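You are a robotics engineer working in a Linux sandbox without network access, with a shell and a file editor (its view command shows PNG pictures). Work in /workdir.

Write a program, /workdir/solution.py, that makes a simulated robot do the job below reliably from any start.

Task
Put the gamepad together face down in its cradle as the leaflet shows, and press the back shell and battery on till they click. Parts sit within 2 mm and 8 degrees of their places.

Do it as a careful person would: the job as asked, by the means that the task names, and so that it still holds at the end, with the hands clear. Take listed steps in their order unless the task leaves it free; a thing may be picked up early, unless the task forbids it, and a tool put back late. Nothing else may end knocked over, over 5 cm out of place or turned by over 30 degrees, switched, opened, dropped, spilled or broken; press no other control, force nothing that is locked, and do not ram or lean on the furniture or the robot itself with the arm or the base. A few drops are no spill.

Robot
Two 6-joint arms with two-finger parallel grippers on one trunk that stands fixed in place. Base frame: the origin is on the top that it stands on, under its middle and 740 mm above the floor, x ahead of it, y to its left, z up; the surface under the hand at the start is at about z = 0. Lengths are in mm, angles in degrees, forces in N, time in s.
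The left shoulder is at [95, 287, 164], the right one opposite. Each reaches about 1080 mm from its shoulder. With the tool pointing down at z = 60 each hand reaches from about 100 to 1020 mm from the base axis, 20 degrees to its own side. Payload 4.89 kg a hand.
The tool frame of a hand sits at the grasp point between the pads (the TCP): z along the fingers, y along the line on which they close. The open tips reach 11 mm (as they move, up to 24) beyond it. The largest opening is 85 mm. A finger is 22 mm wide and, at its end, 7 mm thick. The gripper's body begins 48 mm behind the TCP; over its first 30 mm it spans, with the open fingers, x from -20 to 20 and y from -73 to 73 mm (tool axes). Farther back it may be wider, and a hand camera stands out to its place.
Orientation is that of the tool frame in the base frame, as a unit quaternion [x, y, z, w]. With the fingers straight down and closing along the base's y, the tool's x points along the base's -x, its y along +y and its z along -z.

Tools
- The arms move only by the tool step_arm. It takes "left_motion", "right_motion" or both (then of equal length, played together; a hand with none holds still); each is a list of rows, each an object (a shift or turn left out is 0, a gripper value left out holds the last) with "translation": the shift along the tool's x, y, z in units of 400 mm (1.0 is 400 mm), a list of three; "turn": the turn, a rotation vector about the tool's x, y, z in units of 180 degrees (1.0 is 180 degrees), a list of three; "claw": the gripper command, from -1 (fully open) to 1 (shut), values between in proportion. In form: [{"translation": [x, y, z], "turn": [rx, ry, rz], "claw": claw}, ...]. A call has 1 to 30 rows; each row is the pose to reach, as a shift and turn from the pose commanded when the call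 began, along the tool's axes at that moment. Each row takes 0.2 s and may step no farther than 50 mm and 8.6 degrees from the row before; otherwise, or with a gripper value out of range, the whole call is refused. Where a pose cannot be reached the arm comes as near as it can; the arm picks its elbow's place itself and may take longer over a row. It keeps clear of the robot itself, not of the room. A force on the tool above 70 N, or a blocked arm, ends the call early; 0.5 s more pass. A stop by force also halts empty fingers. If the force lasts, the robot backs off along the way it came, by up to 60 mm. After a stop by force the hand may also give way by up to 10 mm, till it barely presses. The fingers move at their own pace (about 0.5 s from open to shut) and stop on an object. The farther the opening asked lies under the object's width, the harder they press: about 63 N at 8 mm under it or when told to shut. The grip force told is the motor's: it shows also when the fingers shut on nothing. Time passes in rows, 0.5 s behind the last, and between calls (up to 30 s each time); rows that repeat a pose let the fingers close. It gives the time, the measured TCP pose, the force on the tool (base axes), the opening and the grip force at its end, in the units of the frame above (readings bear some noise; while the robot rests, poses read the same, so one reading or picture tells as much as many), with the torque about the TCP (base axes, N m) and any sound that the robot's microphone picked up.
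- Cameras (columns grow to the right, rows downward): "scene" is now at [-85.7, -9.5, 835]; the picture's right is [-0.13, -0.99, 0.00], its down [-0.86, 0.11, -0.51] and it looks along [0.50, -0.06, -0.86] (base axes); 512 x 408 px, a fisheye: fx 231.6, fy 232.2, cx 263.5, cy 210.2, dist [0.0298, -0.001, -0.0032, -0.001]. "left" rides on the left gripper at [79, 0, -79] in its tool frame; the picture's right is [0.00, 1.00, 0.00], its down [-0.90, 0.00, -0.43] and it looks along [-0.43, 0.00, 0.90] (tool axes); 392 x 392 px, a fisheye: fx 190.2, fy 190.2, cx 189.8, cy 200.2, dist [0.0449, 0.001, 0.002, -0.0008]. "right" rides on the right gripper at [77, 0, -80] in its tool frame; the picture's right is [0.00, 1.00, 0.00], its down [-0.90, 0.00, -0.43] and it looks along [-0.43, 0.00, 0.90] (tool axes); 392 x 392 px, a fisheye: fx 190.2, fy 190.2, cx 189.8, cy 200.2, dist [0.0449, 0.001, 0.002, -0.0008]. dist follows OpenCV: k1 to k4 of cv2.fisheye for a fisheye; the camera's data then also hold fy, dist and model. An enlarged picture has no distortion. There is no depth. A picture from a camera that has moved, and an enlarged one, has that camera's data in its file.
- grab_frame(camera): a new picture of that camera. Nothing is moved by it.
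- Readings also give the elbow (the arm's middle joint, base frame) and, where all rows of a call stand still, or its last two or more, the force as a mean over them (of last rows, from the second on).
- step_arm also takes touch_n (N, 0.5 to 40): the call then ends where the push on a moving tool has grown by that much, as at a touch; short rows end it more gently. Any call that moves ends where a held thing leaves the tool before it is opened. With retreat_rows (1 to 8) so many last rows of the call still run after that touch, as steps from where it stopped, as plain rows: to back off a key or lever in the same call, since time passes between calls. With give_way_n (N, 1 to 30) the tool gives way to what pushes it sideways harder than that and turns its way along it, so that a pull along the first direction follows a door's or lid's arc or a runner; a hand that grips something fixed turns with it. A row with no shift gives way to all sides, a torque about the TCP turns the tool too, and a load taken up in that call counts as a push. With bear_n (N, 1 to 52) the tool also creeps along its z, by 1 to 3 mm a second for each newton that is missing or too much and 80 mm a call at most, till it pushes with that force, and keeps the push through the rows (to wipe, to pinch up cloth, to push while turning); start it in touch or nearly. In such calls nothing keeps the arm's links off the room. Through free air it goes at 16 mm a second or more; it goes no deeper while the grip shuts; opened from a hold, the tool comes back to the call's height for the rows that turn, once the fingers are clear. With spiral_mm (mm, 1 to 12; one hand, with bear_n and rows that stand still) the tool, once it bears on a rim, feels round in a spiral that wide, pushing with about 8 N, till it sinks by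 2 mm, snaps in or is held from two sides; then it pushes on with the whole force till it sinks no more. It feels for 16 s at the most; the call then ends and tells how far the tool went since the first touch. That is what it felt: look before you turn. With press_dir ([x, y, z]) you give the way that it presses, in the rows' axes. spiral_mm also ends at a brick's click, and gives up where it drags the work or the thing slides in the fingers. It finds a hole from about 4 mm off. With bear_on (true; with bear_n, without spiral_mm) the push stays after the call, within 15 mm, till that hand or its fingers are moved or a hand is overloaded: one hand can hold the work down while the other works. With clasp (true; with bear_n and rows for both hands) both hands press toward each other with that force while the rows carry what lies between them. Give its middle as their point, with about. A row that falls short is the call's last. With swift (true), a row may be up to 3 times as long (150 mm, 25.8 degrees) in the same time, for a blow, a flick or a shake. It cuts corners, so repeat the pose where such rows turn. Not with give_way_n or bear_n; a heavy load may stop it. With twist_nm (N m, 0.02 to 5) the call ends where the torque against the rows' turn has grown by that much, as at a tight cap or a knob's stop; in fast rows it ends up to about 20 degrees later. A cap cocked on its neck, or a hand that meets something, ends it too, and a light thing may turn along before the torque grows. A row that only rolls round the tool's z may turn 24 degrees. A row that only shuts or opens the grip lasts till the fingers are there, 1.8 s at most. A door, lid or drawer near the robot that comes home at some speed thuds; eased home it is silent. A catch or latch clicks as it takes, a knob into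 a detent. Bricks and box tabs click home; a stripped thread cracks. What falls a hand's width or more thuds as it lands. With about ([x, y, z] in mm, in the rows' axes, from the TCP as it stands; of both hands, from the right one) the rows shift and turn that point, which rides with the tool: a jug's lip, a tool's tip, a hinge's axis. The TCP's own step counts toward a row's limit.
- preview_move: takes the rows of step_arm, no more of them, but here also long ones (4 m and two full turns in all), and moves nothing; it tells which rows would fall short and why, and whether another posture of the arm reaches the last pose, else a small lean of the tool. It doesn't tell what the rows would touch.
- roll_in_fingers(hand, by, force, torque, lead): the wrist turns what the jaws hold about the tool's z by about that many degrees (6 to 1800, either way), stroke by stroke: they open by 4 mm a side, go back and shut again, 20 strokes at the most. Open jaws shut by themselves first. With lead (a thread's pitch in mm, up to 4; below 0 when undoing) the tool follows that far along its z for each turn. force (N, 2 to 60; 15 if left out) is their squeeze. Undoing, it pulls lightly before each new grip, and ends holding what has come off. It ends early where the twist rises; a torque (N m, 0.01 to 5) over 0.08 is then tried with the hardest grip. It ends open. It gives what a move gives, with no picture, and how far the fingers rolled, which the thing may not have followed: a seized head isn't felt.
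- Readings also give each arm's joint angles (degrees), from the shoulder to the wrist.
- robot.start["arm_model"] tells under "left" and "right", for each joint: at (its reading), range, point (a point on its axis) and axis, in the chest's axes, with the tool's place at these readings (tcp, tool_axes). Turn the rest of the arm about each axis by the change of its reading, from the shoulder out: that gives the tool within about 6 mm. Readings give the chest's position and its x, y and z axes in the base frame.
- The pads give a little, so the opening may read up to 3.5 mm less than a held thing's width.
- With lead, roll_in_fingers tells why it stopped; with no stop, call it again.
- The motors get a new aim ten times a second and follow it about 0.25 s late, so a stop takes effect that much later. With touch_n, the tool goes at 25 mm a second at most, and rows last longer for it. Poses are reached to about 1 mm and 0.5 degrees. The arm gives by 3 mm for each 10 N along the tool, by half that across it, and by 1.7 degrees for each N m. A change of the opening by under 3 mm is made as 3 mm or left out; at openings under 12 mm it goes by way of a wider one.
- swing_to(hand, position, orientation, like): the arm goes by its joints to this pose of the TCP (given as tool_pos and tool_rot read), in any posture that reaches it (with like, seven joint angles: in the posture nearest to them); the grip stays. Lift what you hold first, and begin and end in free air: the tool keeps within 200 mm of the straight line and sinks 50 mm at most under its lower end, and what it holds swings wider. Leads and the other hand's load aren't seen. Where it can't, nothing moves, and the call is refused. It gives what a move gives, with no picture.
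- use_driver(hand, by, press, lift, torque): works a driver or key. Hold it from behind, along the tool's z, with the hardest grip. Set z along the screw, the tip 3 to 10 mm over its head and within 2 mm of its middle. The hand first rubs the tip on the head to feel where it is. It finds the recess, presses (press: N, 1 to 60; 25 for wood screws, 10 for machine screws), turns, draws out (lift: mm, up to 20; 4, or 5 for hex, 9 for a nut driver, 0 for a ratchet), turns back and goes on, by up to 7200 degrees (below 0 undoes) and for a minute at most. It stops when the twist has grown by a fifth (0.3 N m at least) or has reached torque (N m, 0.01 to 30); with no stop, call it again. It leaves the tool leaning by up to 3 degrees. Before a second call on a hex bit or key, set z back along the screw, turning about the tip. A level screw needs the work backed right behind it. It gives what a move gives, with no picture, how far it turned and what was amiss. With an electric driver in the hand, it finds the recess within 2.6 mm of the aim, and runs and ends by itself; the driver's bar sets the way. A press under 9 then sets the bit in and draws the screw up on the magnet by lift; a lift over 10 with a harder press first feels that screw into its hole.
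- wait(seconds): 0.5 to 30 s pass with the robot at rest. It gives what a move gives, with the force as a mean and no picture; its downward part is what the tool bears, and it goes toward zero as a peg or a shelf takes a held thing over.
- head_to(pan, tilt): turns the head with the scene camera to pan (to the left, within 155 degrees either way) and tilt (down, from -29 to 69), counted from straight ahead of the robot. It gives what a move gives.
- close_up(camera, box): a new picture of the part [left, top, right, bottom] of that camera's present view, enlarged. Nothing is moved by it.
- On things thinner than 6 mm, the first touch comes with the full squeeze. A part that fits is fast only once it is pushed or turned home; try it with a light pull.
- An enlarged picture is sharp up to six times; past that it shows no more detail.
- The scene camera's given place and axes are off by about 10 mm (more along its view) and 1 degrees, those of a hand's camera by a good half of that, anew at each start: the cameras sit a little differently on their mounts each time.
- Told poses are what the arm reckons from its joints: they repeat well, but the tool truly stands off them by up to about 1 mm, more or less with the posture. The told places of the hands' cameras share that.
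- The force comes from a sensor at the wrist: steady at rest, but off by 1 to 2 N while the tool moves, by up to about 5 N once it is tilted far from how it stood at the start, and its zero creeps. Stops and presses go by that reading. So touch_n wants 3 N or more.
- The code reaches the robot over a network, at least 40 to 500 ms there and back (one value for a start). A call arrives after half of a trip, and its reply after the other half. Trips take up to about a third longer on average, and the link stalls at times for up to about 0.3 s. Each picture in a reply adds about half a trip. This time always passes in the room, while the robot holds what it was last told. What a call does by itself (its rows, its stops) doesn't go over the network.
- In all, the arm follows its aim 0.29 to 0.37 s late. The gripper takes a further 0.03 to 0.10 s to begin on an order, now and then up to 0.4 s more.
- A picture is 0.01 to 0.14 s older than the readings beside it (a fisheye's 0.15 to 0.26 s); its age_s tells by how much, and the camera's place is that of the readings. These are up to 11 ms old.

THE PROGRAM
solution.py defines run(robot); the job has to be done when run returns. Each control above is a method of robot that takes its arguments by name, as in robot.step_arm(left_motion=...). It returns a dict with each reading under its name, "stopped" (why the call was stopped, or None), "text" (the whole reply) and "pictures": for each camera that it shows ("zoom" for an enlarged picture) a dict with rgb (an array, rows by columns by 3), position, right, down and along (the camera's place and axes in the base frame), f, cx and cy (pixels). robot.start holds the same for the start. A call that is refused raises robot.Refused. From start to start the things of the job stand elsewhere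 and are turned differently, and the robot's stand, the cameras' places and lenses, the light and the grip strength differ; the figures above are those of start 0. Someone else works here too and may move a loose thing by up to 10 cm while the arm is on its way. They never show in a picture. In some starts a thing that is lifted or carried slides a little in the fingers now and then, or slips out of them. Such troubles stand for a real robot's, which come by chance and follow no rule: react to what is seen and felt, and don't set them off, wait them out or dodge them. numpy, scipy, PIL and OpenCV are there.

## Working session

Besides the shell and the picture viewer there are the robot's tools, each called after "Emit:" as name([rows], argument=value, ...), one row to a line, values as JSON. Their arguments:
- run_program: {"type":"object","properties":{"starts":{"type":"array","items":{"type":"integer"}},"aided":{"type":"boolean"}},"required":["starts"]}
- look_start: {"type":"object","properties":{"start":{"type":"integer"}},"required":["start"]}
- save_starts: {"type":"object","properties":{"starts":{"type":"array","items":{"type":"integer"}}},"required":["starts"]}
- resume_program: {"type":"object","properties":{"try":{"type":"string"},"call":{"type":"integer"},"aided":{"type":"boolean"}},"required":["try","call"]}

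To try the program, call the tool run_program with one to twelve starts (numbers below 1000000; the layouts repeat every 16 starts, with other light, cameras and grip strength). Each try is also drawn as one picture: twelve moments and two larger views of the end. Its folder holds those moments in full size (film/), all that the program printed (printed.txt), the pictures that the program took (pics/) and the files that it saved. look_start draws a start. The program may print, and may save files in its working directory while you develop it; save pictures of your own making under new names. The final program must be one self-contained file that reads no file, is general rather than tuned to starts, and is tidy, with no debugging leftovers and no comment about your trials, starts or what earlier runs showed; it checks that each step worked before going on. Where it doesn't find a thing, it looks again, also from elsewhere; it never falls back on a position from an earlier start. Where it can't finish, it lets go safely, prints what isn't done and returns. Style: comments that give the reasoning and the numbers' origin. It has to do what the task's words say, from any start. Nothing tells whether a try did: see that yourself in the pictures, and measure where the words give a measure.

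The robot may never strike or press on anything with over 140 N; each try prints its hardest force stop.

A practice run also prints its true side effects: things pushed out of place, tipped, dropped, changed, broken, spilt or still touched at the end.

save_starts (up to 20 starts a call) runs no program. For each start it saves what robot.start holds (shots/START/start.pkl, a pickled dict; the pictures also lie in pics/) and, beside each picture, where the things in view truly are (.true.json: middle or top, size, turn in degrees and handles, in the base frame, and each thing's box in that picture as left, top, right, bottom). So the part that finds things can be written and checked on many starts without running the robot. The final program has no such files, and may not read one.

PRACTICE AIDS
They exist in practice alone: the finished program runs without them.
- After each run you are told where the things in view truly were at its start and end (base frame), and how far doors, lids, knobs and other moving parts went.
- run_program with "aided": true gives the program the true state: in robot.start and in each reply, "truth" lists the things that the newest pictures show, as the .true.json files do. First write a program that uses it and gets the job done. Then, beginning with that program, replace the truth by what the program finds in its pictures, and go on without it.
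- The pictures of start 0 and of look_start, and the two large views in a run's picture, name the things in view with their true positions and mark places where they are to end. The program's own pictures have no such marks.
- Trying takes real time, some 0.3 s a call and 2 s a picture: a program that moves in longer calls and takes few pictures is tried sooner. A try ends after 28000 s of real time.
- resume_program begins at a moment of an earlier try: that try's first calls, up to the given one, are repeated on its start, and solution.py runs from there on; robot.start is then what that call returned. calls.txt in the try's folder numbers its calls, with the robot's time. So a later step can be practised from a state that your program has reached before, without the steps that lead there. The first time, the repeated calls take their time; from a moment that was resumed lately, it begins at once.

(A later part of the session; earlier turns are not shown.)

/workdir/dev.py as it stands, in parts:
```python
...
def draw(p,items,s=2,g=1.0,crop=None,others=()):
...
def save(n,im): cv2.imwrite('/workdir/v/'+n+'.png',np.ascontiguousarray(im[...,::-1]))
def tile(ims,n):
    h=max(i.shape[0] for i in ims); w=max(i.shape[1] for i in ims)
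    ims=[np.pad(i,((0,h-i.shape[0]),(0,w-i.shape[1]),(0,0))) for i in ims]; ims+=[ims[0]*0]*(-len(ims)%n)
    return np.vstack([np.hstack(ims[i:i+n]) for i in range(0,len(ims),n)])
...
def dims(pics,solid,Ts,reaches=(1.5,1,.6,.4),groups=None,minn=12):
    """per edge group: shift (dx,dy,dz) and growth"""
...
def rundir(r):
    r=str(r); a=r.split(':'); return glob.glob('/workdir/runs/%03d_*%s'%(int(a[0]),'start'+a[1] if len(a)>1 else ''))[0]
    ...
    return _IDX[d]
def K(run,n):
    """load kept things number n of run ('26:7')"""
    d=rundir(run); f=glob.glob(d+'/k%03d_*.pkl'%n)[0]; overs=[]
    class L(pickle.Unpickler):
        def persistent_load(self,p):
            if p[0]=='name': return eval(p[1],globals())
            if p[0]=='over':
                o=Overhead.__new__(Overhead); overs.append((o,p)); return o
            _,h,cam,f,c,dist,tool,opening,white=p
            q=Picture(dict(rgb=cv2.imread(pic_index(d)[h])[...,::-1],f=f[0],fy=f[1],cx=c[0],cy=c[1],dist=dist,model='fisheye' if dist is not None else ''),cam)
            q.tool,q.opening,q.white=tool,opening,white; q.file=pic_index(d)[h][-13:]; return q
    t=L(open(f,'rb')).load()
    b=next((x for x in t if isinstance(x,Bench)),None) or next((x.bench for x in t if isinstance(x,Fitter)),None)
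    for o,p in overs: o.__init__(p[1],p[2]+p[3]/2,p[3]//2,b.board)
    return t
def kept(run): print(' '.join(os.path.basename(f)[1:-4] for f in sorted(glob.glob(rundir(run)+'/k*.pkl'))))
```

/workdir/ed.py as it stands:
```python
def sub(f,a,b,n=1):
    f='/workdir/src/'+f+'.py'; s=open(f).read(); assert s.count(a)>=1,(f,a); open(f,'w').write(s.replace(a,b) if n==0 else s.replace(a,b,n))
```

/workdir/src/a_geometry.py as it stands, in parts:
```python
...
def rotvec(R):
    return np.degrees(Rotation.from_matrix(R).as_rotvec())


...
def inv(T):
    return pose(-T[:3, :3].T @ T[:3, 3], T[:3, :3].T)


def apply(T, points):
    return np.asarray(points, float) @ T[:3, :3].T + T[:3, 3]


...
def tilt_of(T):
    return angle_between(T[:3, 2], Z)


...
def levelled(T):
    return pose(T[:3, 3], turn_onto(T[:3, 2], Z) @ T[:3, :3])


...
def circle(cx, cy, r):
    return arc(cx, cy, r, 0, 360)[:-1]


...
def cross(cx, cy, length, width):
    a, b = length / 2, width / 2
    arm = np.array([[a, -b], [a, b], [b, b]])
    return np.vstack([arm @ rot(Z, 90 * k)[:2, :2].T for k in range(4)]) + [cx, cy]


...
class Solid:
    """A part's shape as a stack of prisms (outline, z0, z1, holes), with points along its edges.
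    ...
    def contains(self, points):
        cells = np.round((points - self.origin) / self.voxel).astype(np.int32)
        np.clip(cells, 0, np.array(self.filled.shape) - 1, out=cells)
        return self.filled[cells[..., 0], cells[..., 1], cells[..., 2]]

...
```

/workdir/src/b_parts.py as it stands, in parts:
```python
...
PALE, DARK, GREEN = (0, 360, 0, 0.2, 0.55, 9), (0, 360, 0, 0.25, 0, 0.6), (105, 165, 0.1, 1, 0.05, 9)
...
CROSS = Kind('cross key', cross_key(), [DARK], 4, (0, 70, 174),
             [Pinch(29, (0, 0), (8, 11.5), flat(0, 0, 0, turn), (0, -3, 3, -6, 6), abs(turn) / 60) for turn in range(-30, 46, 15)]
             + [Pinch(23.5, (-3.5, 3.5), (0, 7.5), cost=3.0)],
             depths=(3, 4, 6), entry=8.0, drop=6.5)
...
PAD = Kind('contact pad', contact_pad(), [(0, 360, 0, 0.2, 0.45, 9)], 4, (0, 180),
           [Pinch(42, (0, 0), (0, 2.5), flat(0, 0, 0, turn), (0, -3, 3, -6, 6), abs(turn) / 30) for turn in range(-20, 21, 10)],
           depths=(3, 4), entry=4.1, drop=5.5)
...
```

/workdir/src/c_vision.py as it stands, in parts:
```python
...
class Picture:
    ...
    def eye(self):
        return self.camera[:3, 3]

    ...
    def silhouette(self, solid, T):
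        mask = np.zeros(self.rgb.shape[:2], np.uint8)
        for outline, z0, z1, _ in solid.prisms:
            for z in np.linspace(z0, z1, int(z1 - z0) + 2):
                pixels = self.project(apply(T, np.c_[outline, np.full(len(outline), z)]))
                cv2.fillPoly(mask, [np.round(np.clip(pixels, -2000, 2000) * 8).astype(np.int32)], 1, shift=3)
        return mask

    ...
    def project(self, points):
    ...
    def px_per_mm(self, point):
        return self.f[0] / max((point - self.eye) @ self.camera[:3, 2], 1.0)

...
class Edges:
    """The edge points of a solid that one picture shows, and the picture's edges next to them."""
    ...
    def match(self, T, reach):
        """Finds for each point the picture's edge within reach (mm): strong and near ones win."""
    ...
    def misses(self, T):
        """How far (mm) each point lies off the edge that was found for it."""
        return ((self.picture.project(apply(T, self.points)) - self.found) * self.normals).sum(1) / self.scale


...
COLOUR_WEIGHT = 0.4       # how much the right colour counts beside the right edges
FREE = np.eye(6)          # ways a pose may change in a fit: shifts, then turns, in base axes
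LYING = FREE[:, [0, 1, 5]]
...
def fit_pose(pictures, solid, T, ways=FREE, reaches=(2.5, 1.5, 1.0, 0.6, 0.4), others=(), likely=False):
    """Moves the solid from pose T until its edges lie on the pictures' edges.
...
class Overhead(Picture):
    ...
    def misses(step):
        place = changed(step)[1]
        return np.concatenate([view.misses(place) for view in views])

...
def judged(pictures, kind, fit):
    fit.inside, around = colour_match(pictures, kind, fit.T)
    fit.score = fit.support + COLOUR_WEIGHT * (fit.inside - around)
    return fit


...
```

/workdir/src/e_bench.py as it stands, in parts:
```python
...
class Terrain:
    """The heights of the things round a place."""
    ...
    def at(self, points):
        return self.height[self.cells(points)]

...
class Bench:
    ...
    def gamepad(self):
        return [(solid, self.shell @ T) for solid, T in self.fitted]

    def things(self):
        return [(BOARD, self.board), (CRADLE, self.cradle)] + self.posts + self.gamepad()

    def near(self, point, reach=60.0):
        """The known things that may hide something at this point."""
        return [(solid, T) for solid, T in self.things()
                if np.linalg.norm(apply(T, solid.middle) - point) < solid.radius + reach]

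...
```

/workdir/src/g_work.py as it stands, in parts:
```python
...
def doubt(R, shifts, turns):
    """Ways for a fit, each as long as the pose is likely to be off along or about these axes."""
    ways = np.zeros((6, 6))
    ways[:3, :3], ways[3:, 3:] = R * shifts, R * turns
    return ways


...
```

```bash
cd /workdir && cat > t20.py <<'EOF'
from dev import *
import sys
def feats(bench,pictures,kind,T):
    others=bench.near(T[:3,3])
    rows=[];per=[]
    for p in pictures:
        v=Edges(p,kind.solid,T,others)
        if len(v)<5: per.append(0); continue
        v.match(T,.5); tol=max(.3,1/v.scale)
        s=v.weights*np.exp(-(v.misses(T)/tol)**2); w=np.where(v.outline,1,.5)
        per.append(s.sum()/w.sum())
        a=np.round(np.arctan2(v.normals[:,1],v.normals[:,0])*4/np.pi).astype(int)%4
        for k in range(4):
            if w[a==k].sum()>2: rows.append(s[a==k].sum()/w[a==k].sum())
    rows=np.sort(rows)
    f=judged(pictures,kind,fit_pose(pictures,kind.solid,T,FREE[:,:0],(0.4,),others))
    ter=Terrain(T[:3,3],bench.things()); pts=apply(T,kind.solid.points)
    gap=np.percentile(pts[:,2]-ter.at(pts),2)
    return 'sup %.2f min %.2f bal %.2f low %.2f in %.2f ar %.2f gap %4.1f'%(f.support,min(per),rows.mean(),rows[:len(rows)//2].mean(),f.inside,f.inside-(f.score-f.support)/COLOUR_WEIGHT,gap)
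if __name__=='__main__':
  for r in sys.argv[1:]:
    seen=set()
    for f in sorted(glob.glob(rundir(r)+'/k*_examine.pkl')):
        n=int(os.path.basename(f)[1:4]); b,pics,kind,spot,T=K(r,n)
        key=(kind.name,*(T[:2,3]//15))
        if key in seen or kind is PAD: continue
        seen.add(key)
        print(r,n,kind.name[:7],T[:3,3].round(),'t%d'%tilt_of(T),feats(b,pics,kind,T))
EOF
sed -i 's/    for o,p in overs: o.__init__/    for o,p in overs if VIEWS else []: o.__init__/; s/^_IDX={}/_IDX={}; VIEWS=False/' dev.py; sed -i 's/def K(run,n):/def K(run,n,VIEWS=False):/' dev.py
time python3 t20.py 26:0 26:7 26:8 26:9 26:10 26:13 > /tmp/o.txt; awk '{s=$0; if (($0 ~ /button/ || $0 ~ /green|white|orange|blue|pink/) && $0 ~ /sup 0\.[4-9]/) next; print}' /tmp/o.txt | cut -c4-
```

```text
0 2 face sh [389. 195.  16.] t0 sup 0.43 min 0.42 bal 0.43 low 0.39 in 0.80 ar 0.07 gap  6.7
0 7 green b [107. 172.   1.] t0 sup 0.35 min 0.22 bal 0.35 low 0.24 in 0.88 ar 0.02 gap  0.5
0 32 menu st [274. 256.  11.] t2 sup 0.37 min 0.31 bal 0.26 low 0.14 in 0.94 ar 0.15 gap  1.1
0 37 cross k [113. -76.   0.] t0 sup 0.30 min 0.11 bal 0.30 low 0.18 in 0.98 ar 0.08 gap  0.4
0 42 motor [167.  96.   6.] t100 sup 0.13 min 0.07 bal 0.12 low 0.02 in 0.00 ar 0.00 gap -3.3
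0 43 motor [257. 160.  10.] t0 sup 0.46 min 0.37 bal 0.46 low 0.39 in 0.81 ar 0.04 gap  0.1
0 48 motor [ 303. -237.   20.] t86 sup 0.19 min 0.11 bal 0.18 low 0.08 in 0.74 ar 0.02 gap  2.7
0 51 motor [ 304. -257.   20.] t91 sup 0.17 min 0.16 bal 0.16 low 0.07 in 0.72 ar 0.03 gap  2.5
0 53 motor [98. 88.  0.] t0 sup 0.34 min 0.19 bal 0.33 low 0.21 in 0.76 ar 0.00 gap  0.3
0 58 shoulde [215. 168.  11.] t0 sup 0.45 min 0.41 bal 0.45 low 0.39 in 0.92 ar 0.00 gap  0.8
0 63 shoulde [350. 305.   6.] t90 sup 0.42 min 0.36 bal 0.38 low 0.29 in 0.83 ar 0.00 gap -0.5
0 66 shoulde [245. 245.  11.] t1 sup 0.33 min 0.20 bal 0.29 low 0.06 in 0.89 ar 0.00 gap  0.9
7 2 face sh [390. 194.  15.] t0 sup 0.50 min 0.50 bal 0.51 low 0.43 in 0.74 ar 0.06 gap  5.7
7 13 white b [172.  55.   1.] t7 sup 0.30 min 0.29 bal 0.30 low 0.23 in 0.07 ar 0.00 gap  0.8
7 24 blue bu [118. -28.  -1.] t0 sup 0.33 min 0.15 bal 0.33 low 0.13 in 0.94 ar -0.00 gap -0.9
7 34 menu st [ 443. -294.   -3.] t2 sup 0.40 min 0.27 bal 0.34 low 0.14 in 0.77 ar 0.37 gap -11.5
7 42 menu st [282. 128.   9.] t0 sup 0.47 min 0.40 bal 0.34 low 0.11 in 0.93 ar 0.26 gap -0.1
7 47 cross k [175. 197.  -0.] t1 sup 0.26 min 0.06 bal 0.26 low 0.12 in 0.96 ar 0.30 gap -0.7
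7 54 cross k [365. -56.   9.] t0 sup 0.42 min 0.39 bal 0.42 low 0.38 in 1.00 ar 0.75 gap  0.0
7 61 cross k [261. -59.  20.] t0 sup 0.65 min 0.49 bal 0.65 low 0.55 in 0.96 ar 0.15 gap -7.5
8 2 face sh [406. 223.  15.] t0 sup 0.50 min 0.44 bal 0.50 low 0.44 in 0.81 ar 0.31 gap  5.6
8 7 green b [174. 354.  -0.] t0 sup 0.35 min 0.15 bal 0.36 low 0.22 in 0.84 ar 0.15 gap -0.2
8 23 blue bu [62. 63. -0.] t1 sup 0.31 min 0.05 bal 0.32 low 0.08 in 0.64 ar -0.00 gap -0.0
8 34 menu st [435. -93.   8.] t44 sup 0.26 min 0.23 bal 0.13 low 0.01 in 0.47 ar 0.09 gap -2.5
8 35 menu st [439.   0.   1.] t79 sup 0.37 min 0.02 bal 0.35 low 0.01 in 0.64 ar 0.48 gap -12.7
8 46 menu st [447.  30.  -4.] t17 sup 0.71 min 0.55 bal 0.61 low 0.44 in 0.51 ar 0.40 gap -14.0
8 52 menu st [447.  51.  -4.] t15 sup 0.74 min 0.65 bal 0.77 low 0.67 in 0.55 ar 0.42 gap -13.8
8 58 menu st [446.  61.  -4.] t11 sup 0.68 min 0.62 bal 0.45 low 0.01 in 0.49 ar 0.46 gap -13.4
8 64 menu st [445.  81.  -3.] t10 sup 0.56 min 0.36 bal 0.36 low 0.00 in 0.53 ar 0.53 gap -12.5
9 2 face sh [393. 176.  16.] t0 sup 0.52 min 0.47 bal 0.52 low 0.44 in 0.75 ar 0.02 gap  6.5
9 20 orange  [314. 258.  12.] t79 sup 0.03 min 0.00 bal 0.03 low 0.00 in 0.00 ar 0.00 gap -2.7
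9 37 menu st [199. 303.  -1.] t0 sup 0.37 min 0.29 bal 0.36 low 0.25 in 0.87 ar 0.07 gap -0.8
9 42 cross k [ 91. 190.  -0.] t0 sup 0.32 min 0.26 bal 0.32 low 0.27 in 0.98 ar 0.05 gap -0.5
9 49 cross k [261. -58.  20.] t0 sup 0.56 min 0.34 bal 0.56 low 0.40 in 0.95 ar 0.10 gap -6.1
10 2 face sh [390. 195.  16.] t0 sup 0.48 min 0.39 bal 0.48 low 0.39 in 0.80 ar 0.27 gap  6.3
10 17 orange  [ 95. 139.   0.] t0 sup 0.38 min 0.25 bal 0.38 low 0.19 in 0.94 ar 0.00 gap  0.1
10 22 blue bu [85. 70.  0.] t3 sup 0.26 min 0.13 bal 0.27 low 0.16 in 0.64 ar 0.00 gap  0.4
10 27 pink bu [177.  10.  -0.] t2 sup 0.33 min 0.11 bal 0.33 low 0.17 in 0.82 ar 0.00 gap -0.0
10 32 menu st [332. 299.  -1.] t3 sup 0.41 min 0.31 bal 0.42 low 0.32 in 0.90 ar 0.08 gap -0.9
10 36 menu st [246. -10.  29.] t59 sup 0.38 min 0.29 bal 0.36 low 0.23 in 0.96 ar 0.19 gap -0.6
10 39 menu st [364. -42.   9.] t0 sup 0.53 min 0.47 bal 0.42 low 0.25 in 0.96 ar 0.49 gap -0.1
10 44 cross k [ 49. 129.   0.] t0 sup 0.28 min 0.14 bal 0.29 low 0.20 in 0.97 ar 0.04 gap -0.0
10 51 cross k [262. -59.  20.] t0 sup 0.48 min 0.23 bal 0.47 low 0.29 in 0.86 ar 0.08 gap -8.3
13 2 face sh [394. 158.  16.] t0 sup 0.47 min 0.40 bal 0.47 low 0.38 in 0.78 ar 0.10 gap  6.3
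13 7 green b [ 46. 100.  -0.] t0 sup 0.31 min 0.14 bal 0.31 low 0.21 in 0.89 ar 0.20 gap -0.2
13 25 blue bu [175. -34.   3.] t81 sup 0.16 min 0.11 bal 0.15 low 0.06 in 0.00 ar 0.00 gap -2.3
13 32 pink bu [148.   9.   0.] t0 sup 0.37 min 0.20 bal 0.37 low 0.15 in 0.89 ar -0.00 gap  0.3
13 37 menu st [ 63. 187.  -0.] t0 sup 0.36 min 0.22 bal 0.27 low 0.13 in 0.93 ar 0.01 gap -0.1
13 42 cross k [241. 116.  10.] t0 sup 0.40 min 0.34 bal 0.40 low 0.31 in 0.99 ar 0.98 gap  0.0
13 44 cross k [306.  -6.  22.] t84 sup 0.12 min 0.07 bal 0.07 low 0.00 in 0.82 ar 0.52 gap -5.1
13 46 cross k [259. -13.  31.] t67 sup 0.15 min 0.08 bal 0.10 low 0.03 in 0.69 ar 0.31 gap -11.3
13 47 cross k [261. -58.  29.] t178 sup 0.38 min 0.35 bal 0.40 low 0.32 in 0.31 ar 0.03 gap -10.6
13 58 cross k [204.  35.  16.] t169 sup 0.26 min 0.20 bal 0.21 low 0.00 in 0.27 ar 0.26 gap -25.6
13 59 cross k [188.  48.  28.] t70 sup 0.16 min 0.04 bal 0.09 low 0.02 in 0.41 ar 0.21 gap  7.5
13 60 cross k [203. -45.  11.] t87 sup 0.20 min 0.12 bal 0.18 low 0.04 in 0.62 ar 0.27 gap -12.5
13 64 cross k [318.  55.  25.] t91 sup 0.10 min 0.03 bal 0.05 low 0.00 in 0.66 ar 0.36 gap -5.9
13 65 cross k [306.  12.  24.] t87 sup 0.11 min 0.01 bal 0.05 low 0.00 in 0.78 ar 0.39 gap -3.4
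13 66 cross k [413. -71.  20.] t69 sup 0.12 min 0.08 bal 0.13 low 0.04 in 1.00 ar 1.00 gap  0.1
13 70 cross k [323. -63.  27.] t59 sup 0.07 min 0.02 bal 0.04 low 0.00 in 0.84 ar 0.53 gap  3.6
13 71 cross k [317. -59.  34.] t97 sup 0.16 min 0.10 bal 0.09 low 0.00 in 0.95 ar 0.56 gap  1.7
13 73 cross k [426. 273.  14.] t58 sup 0.10 min 0.02 bal 0.07 low 0.00 in 0.95 ar 0.62 gap -5.1
13 74 cross k [253.  93.  30.] t79 sup 0.15 min 0.05 bal 0.08 low 0.00 in 0.95 ar 0.70 gap  1.2
13 75 cross k [ 437. -276.   10.] t69 sup 0.13 min 0.02 bal 0.06 low 0.00 in 0.54 ar 0.34 gap -10.7
13 78 cross k [194. -53.  36.] t99 sup 0.19 min 0.08 bal 0.11 low 0.02 in 0.63 ar 0.26 gap  4.2
13 79 cross k [ 206. -103.   11.] t60 sup 0.14 min 0.07 bal 0.11 low 0.01 in 0.86 ar 0.50 gap -9.1
13 81 cross k [174. 186.  17.] t78 sup 0.16 min 0.06 bal 0.12 low 0.05 in 0.22 ar 0.13 gap  4.5
13 83 cross k [189.  29.  21.] t75 sup 0.18 min 0.08 bal 0.13 low 0.02 in 0.37 ar 0.19 gap -6.9
13 84 cross k [ 435. -295.   -2.] t2 sup 0.13 min 0.10 bal 0.11 low 0.03 in 0.80 ar 0.44 gap -12.0
real	0m28.027s
user	0m25.784s
sys	0m2.637s
```

```bash
cd /workdir && cat > t21.py <<'EOF'
from dev import *
def hsv(c): return cv2.cvtColor(np.array([[c]],np.float32),cv2.COLOR_RGB2HSV)[0,0]
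def col(pics,kind,T):
    out=[]
    for p in pics:
        sil=p.silhouette(kind.solid,T); away=cv2.distanceTransform(1-sil,cv2.DIST_L2,3); mm=p.px_per_mm(T[:3,3])
        band=(away>.5*mm+1)&(away<3*mm+1); b=cv2.GaussianBlur(p.rgb,(0,0),.7)/p.white
        i,o=hsv(np.median(b[cv2.erode(sil,np.ones((5,5)))>0],0)),hsv(np.median(b[band],0))
        out.append('%3d %.2f %.2f/%3d %.2f %.2f'%(*i,*o))
    return ' | '.join(out)
for r,n in [('26:0',32),('26:0',37),('26:7',42),('26:7',47),('26:7',54),('26:9',37),('26:9',42),('26:10',32),('26:10',39),('26:10',44),('26:13',37),('26:13',42)]:
    b,pics,kind,spot,T=K(r,n); print(r,kind.name[:5],pics[0].white,col(pics,kind,T))
b,pics,kind,spot,T=K('26:13',42); ims=[draw(p,[],1) for p in pics]
b,pics,kind,spot,T=K('26:7',47); ims+=[draw(p,[],1,1.5) for p in pics]
save('a',tile(ims,3))
EOF
python3 t21.py
```

```text
26:0 menu  [177. 170. 154.] 219 0.11 0.71/139 0.25 0.48 | 221 0.08 0.49/131 0.32 0.32 | 215 0.09 0.44/128 0.35 0.26
26:0 cross [177. 170. 154.] 232 0.07 0.40/148 0.38 0.49 | 208 0.07 0.19/143 0.58 0.32 | 211 0.08 0.11/140 0.55 0.26
26:7 menu  [217. 206. 192.] 218 0.13 0.38/134 0.35 0.20 | 220 0.10 0.59/139 0.28 0.37 | 215 0.12 0.42/136 0.33 0.18
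26:7 cross [217. 206. 192.] 244 0.05 0.35/126 0.34 0.22 | 258 0.07 0.20/137 0.56 0.15 | 231 0.02 0.10/136 0.55 0.17
26:7 cross [217. 206. 192.] 275 0.04 0.19/134 0.34 0.20 | 256 0.04 0.31/134 0.27 0.35 | 245 0.05 0.53/143 0.23 0.49
26:9 menu  [190. 177. 166.] 222 0.10 0.61/139 0.40 0.31 | 230 0.09 0.43/145 0.38 0.32 | 223 0.11 0.31/135 0.57 0.14
26:9 cross [190. 177. 166.] 235 0.05 0.34/147 0.43 0.42 | 252 0.08 0.27/144 0.48 0.25 | 242 0.06 0.08/141 0.64 0.10
26:10 menu  [217. 207. 194.] 223 0.09 0.49/145 0.37 0.31 | 219 0.10 0.46/143 0.29 0.34 | 221 0.09 0.58/144 0.45 0.31
26:10 menu  [217. 207. 194.] 216 0.09 0.53/132 0.30 0.27 | 216 0.09 0.59/140 0.23 0.49 | 223 0.09 0.74/145 0.22 0.53
26:10 cross [217. 207. 194.] 255 0.06 0.15/143 0.53 0.24 | 215 0.11 0.12/141 0.59 0.19 | 224 0.03 0.13/139 0.51 0.20
26:13 menu  [227. 219. 204.] 221 0.07 0.71/146 0.37 0.60 | 217 0.09 0.40/137 0.35 0.31 | 218 0.09 0.41/141 0.60 0.26
26:13 cross [227. 219. 204.] 300 0.02 0.30/131 0.27 0.31 | 256 0.04 0.58/131 0.18 0.52 | 251 0.05 0.42/132 0.19 0.47
```

View /workdir/v/a.png

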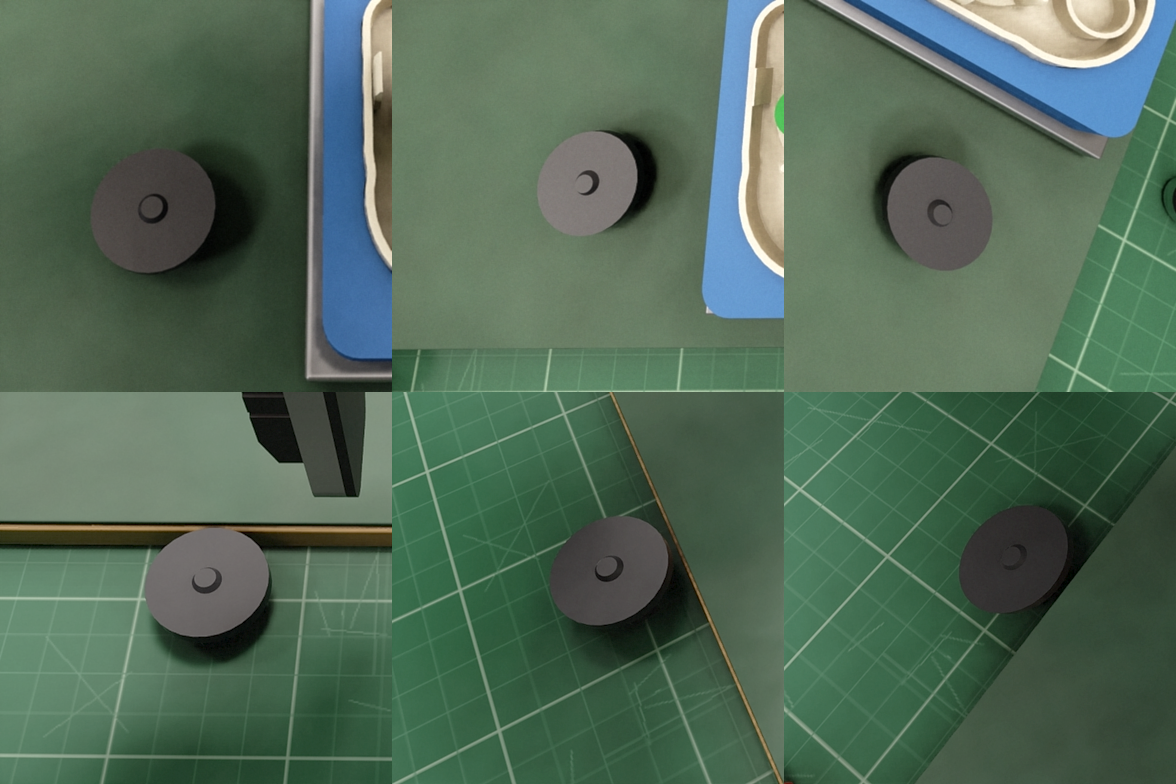

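```bash
cd /workdir && kept() { python3 -c "from dev import *; kept('$1')"; }; kept 26:7 | cut -d' ' -f47-60; cat > t22.py <<'EOF'
from dev import *
ims=[]
def crop(p,T,g,items=[],mm=24):
    c=p.project(apply(T,CROSS.solid.middle)); h=int(mm*p.px_per_mm(T[:3,3])); im=draw(p,items,2,g)[::-1,::-1]
    im=cv2.getRectSubPix(np.ascontiguousarray(im),(4*h,4*h),tuple(map(float,2*c)))
    return cv2.resize(im,(300,300))[::-1,::-1]
for r,n in [('26:7',47),('26:7',54),('26:0',37)]:
    b,pics,kind,spot,T=K(r,n); ims+=[crop(p,T,2.8) for p in pics]
    b,pics,kind,T0,T=K(r,n+2); ims+=[crop(pics[0],T,2.8)]
    f,pics,seat,tool=K(r,n+3); ims+=[crop(pics[1],tool@f.held.T,1.5,[(CROSS.solid,tool@f.held.T)])]
save('a',tile(ims,5))
EOF
python3 t22.py
```

```text
047_examine 048_choose 049_again 050_both 051_both 052_both 053_both 054_examine 055_choose 056_again 057_both 058_seat 059_seat 060_seat
```

View /workdir/v/a.png

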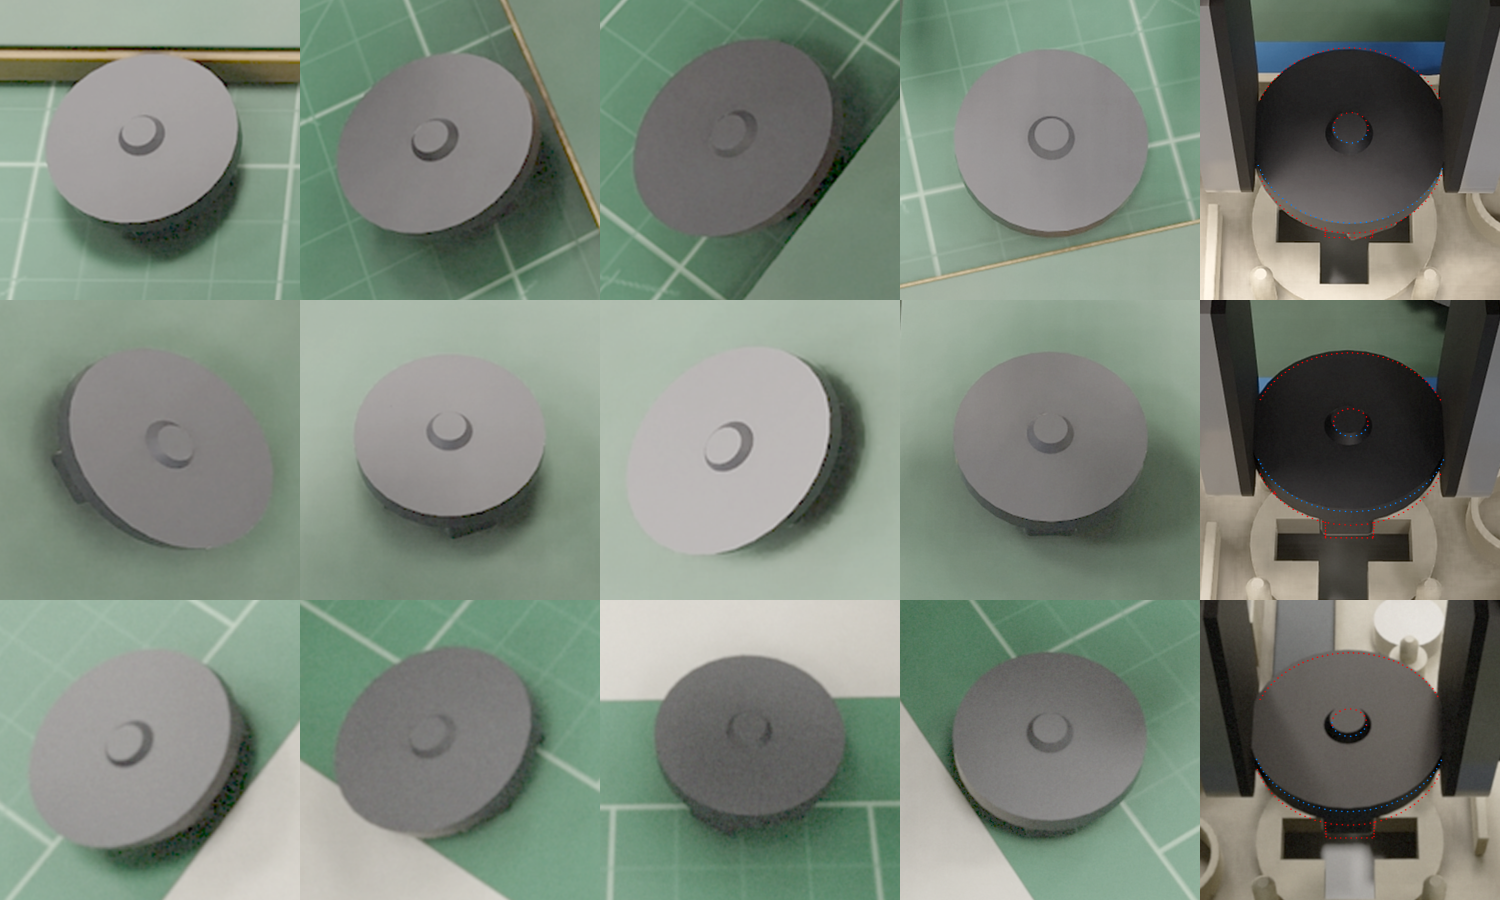

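```bash
cd /workdir && python3 - <<'EOF'
from ed import sub
sub('b_parts',"PALE, DARK, GREEN = (0, 360, 0, 0.2, 0.55, 9), (0, 360, 0, 0.25, 0, 0.6), (105, 165, 0.1, 1, 0.05, 9)",
"PALE, GREEN = (0, 360, 0, 0.2, 0.55, 9), (105, 165, 0.1, 1, 0.05, 9)\nGREYS = [(0, 360, 0, 0.11, 0, 0.75), (180, 340, 0, 0.3, 0, 0.85)]    # bluish against the warm white, and never green")
sub('b_parts',"[DARK]","GREYS",0)
sub('b_parts',"[(0, 360, 0, 0.22, 0.08, 0.8)]","GREYS")
EOF
cat > t20.py <<'EOF'
from dev import *
import sys
def feats(bench,pictures,kind,T):
    others=bench.near(T[:3,3]); per=[];per2=[]
    for p in pictures:
        v=Edges(p,kind.solid,T,others)
        if len(v)<5: per.append(0);per2.append(0); continue
        v.match(T,.5); tol=max(.3,1/v.scale)
        s=(v.weights>0)*np.exp(-(v.misses(T)/tol)**2)
        per.append(s.mean()); per2.append(s[v.outline].mean())
    f=judged(pictures,kind,fit_pose(pictures,kind.solid,T,FREE[:,:0],(0.4,),others))
    m=kind.solid.middle; pts=apply(T,m+.5*(kind.solid.points-m))
    sunk=np.any([s.contains(apply(inv(P),pts)) for s,P in others]+[pts[:,2]<-1],0).mean()
    return 'sup %.2f f %.2f fo %.2f max %.2f in %.2f ar %.2f sunk %.1f'%(f.support,np.mean(per),np.mean(per2),max(per2),f.inside,f.inside-(f.score-f.support)/COLOUR_WEIGHT,sunk)
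if __name__=='__main__':
  for r in sys.argv[1:]:
    seen=set()
    for f in sorted(glob.glob(rundir(r)+'/k*_examine.pkl')):
        n=int(os.path.basename(f)[1:4]); b,pics,kind,spot,T=K(r,n)
        key=(kind.name,*(T[:2,3]//15))
        if key in seen or kind is PAD: continue
        seen.add(key)
        print(r,n,kind.name[:5],T[:3,3].round().astype(int),'t%d'%tilt_of(T),feats(b,pics,kind,T))
EOF
python3 t20.py 26:0 26:7 26:8 26:9 26:10 26:13 > /tmp/o.txt; grep -v "sup 0.[4-9].*sunk 0.0\|sup 0.[01][0-4]\|sup 0.0" /tmp/o.txt | cut -c4-
```

```text
0 7 green [107 172   1] t0 sup 0.35 f 0.65 fo 0.63 max 0.78 in 0.88 ar 0.02 sunk 0.0
0 32 menu  [274 256  11] t2 sup 0.37 f 0.56 fo 0.63 max 0.75 in 0.94 ar 0.09 sunk 0.0
0 37 cross [113 -76   0] t0 sup 0.30 f 0.54 fo 0.52 max 0.71 in 0.96 ar 0.16 sunk 0.0
0 48 motor [ 303 -237   20] t86 sup 0.19 f 0.29 fo 0.29 max 0.36 in 0.74 ar 0.02 sunk 0.0
0 51 motor [ 304 -257   20] t91 sup 0.17 f 0.25 fo 0.24 max 0.26 in 0.72 ar 0.03 sunk 0.0
0 53 motor [98 88  0] t0 sup 0.34 f 0.54 fo 0.52 max 0.63 in 0.76 ar 0.00 sunk 0.0
0 66 shoul [245 245  11] t1 sup 0.33 f 0.50 fo 0.49 max 0.75 in 0.89 ar 0.00 sunk 0.0
7 13 white [172  55   1] t7 sup 0.30 f 0.42 fo 0.42 max 0.45 in 0.07 ar 0.00 sunk 0.0
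7 24 blue  [118 -28  -1] t0 sup 0.33 f 0.50 fo 0.49 max 0.88 in 0.94 ar -0.00 sunk 0.0
7 34 menu  [ 443 -294   -3] t2 sup 0.40 f 0.46 fo 0.64 max 0.93 in 0.02 ar 0.08 sunk 1.0
7 47 cross [175 197   0] t1 sup 0.26 f 0.45 fo 0.38 max 0.52 in 0.94 ar 0.17 sunk 0.0
8 7 green [174 354   0] t0 sup 0.35 f 0.59 fo 0.57 max 0.77 in 0.84 ar 0.15 sunk 0.0
8 23 blue  [62 63  0] t1 sup 0.31 f 0.50 fo 0.50 max 0.84 in 0.64 ar -0.00 sunk 0.0
8 34 menu  [435 -93   8] t44 sup 0.26 f 0.29 fo 0.40 max 0.49 in 0.02 ar 0.00 sunk 0.1
8 35 menu  [439   0   1] t79 sup 0.37 f 0.55 fo 0.51 max 0.93 in 0.01 ar 0.12 sunk 1.0
8 46 menu  [447  30  -4] t17 sup 0.71 f 0.87 fo 0.65 max 1.00 in 0.00 ar 0.12 sunk 1.0
8 52 menu  [447  51  -4] t15 sup 0.74 f 0.94 fo 0.95 max 0.99 in 0.00 ar 0.12 sunk 1.0
8 58 menu  [446  61  -4] t11 sup 0.68 f 0.87 fo 0.90 max 0.95 in 0.03 ar 0.20 sunk 1.0
8 64 menu  [445  81  -3] t10 sup 0.56 f 0.67 fo 0.55 max 0.80 in 0.08 ar 0.26 sunk 1.0
9 37 menu  [199 303  -1] t0 sup 0.37 f 0.58 fo 0.57 max 0.79 in 0.94 ar 0.16 sunk 0.0
9 42 cross [ 91 190   0] t0 sup 0.32 f 0.67 fo 0.63 max 0.75 in 0.96 ar 0.03 sunk 0.0
10 17 orang [ 95 139   0] t0 sup 0.38 f 0.53 fo 0.52 max 0.79 in 0.94 ar 0.00 sunk 0.0
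10 22 blue  [85 70  0] t3 sup 0.26 f 0.43 fo 0.43 max 0.52 in 0.64 ar 0.00 sunk 0.0
10 27 pink  [177  10   0] t2 sup 0.33 f 0.46 fo 0.47 max 0.75 in 0.82 ar 0.00 sunk 0.0
10 36 menu  [246 -10  29] t59 sup 0.38 f 0.52 fo 0.55 max 0.63 in 0.93 ar 0.01 sunk 0.0
10 44 cross [ 49 129   0] t0 sup 0.28 f 0.56 fo 0.52 max 0.65 in 0.95 ar 0.01 sunk 0.0
13 7 green [ 46 100   0] t0 sup 0.31 f 0.58 fo 0.55 max 0.76 in 0.89 ar 0.20 sunk 0.0
13 25 blue  [175 -34   3] t81 sup 0.16 f 0.23 fo 0.27 max 0.37 in 0.00 ar 0.00 sunk 0.0
13 32 pink  [148   9   0] t0 sup 0.37 f 0.51 fo 0.51 max 0.85 in 0.89 ar -0.00 sunk 0.0
13 37 menu  [ 63 187   0] t0 sup 0.36 f 0.58 fo 0.50 max 0.62 in 0.90 ar 0.03 sunk 0.0
13 46 cross [259 -13  31] t67 sup 0.15 f 0.21 fo 0.22 max 0.36 in 0.75 ar 0.14 sunk 0.4
13 47 cross [261 -58  29] t178 sup 0.38 f 0.40 fo 0.55 max 0.56 in 0.28 ar 0.00 sunk 0.0
13 58 cross [204  35  16] t169 sup 0.26 f 0.37 fo 0.39 max 0.50 in 0.09 ar 0.05 sunk 0.9
13 59 cross [188  48  28] t70 sup 0.16 f 0.23 fo 0.24 max 0.44 in 0.03 ar 0.11 sunk 0.0
13 60 cross [203 -45  11] t87 sup 0.20 f 0.25 fo 0.38 max 0.53 in 0.07 ar 0.06 sunk 0.5
13 71 cross [317 -59  34] t97 sup 0.16 f 0.24 fo 0.22 max 0.27 in 0.12 ar 0.07 sunk 0.0
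13 74 cross [253  93  30] t79 sup 0.15 f 0.21 fo 0.19 max 0.30 in 0.07 ar 0.21 sunk 0.0
13 78 cross [194 -53  36] t99 sup 0.19 f 0.28 fo 0.28 max 0.45 in 0.12 ar 0.06 sunk 0.0
13 81 cross [174 186  17] t78 sup 0.16 f 0.28 fo 0.30 max 0.54 in 0.05 ar 0.00 sunk 0.0
13 83 cross [189  29  21] t75 sup 0.18 f 0.26 fo 0.24 max 0.34 in 0.01 ar 0.07 sunk 0.0
```

```bash
cd /workdir && cat > t22.py <<'EOF'
from dev import *
S=Solid([(cross(0, 0, 23.5, 7.3), 0, 8), (circle(0, 0, 14.5), 8, 11.5), (circle(0,0,3.4),11.5,11.6),(circle(0, 0, 2.5), 12.7, 12.8)], 0.8)
ims=[];PP=[];TT=[]
for r,n in [('26:7',54),('26:13',42),('26:9',42),('26:7',61)]:
    b,pics,kind,spot,T=K(r,n)
    for p in pics:
        f=fit_pose([p],S,levelled(T),LYING[:,:2],(1,.6,.4)); PP.append(p);TT.append(f.T)
dims(PP,S,TT,(1,.6,.4),minn=5)
def crop(p,T,g,items=[],mm=20,others=()):
    c=p.project(apply(T,CROSS.solid.middle)); h=int(mm*p.px_per_mm(T[:3,3])); im=draw(p,items,3,g,others=others)[::-1,::-1]
    im=cv2.getRectSubPix(np.ascontiguousarray(im),(6*h,6*h),tuple(map(float,3*c)))
    return cv2.resize(im,(400,400))[::-1,::-1]
ims=[crop(PP[k],TT[k],1.6,[(S,TT[k])]) for k in (1,4)]
f,pics,kind,seat=K('26:7',58); place=f.bench.shell@seat; others=f.bench.gamepad()
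for s in (CROSS.solid,S):
    fit=fit_pose(pics[1:],s,place,doubt(np.eye(3),(.3,.3,2),2),others=others,likely=True); print(rotvec(fit.T[:3,:3]),fit.T[:3,3]-place[:3,3],fit.support)
ims.append(crop(pics[1],place,1.6,[(S,place)],others=others))
save('a',tile(ims,3))
EOF
python3 t22.py; grep -c . runs/026_start0/calls.txt; grep -v "preview_move$\|step_arm$\|close_up$\|swing_to$" runs/026_start0/calls.txt | head
```

```text
 B c-0,-0 z0.0 s24x24 -> 0.4 -0.8 -0.5 g0.32 s0.2
 B c-0,0 z8.0 s29x29 -> 0.0 0.0 -0.4 g-0.19 s0.4
 B c-0,0 z12.7 s5x5 -> 0.0 -0.0 0.2 g0.00 s0.7
[-5.7   0.19 -0.71] [-0.17 -0.33  0.15] 0.5927633978336831
[-5.7   0.17 -0.7 ] [-0.16 -0.33  0.15] 0.5518190066371711
1070
6 11.0 s grab_frame
```

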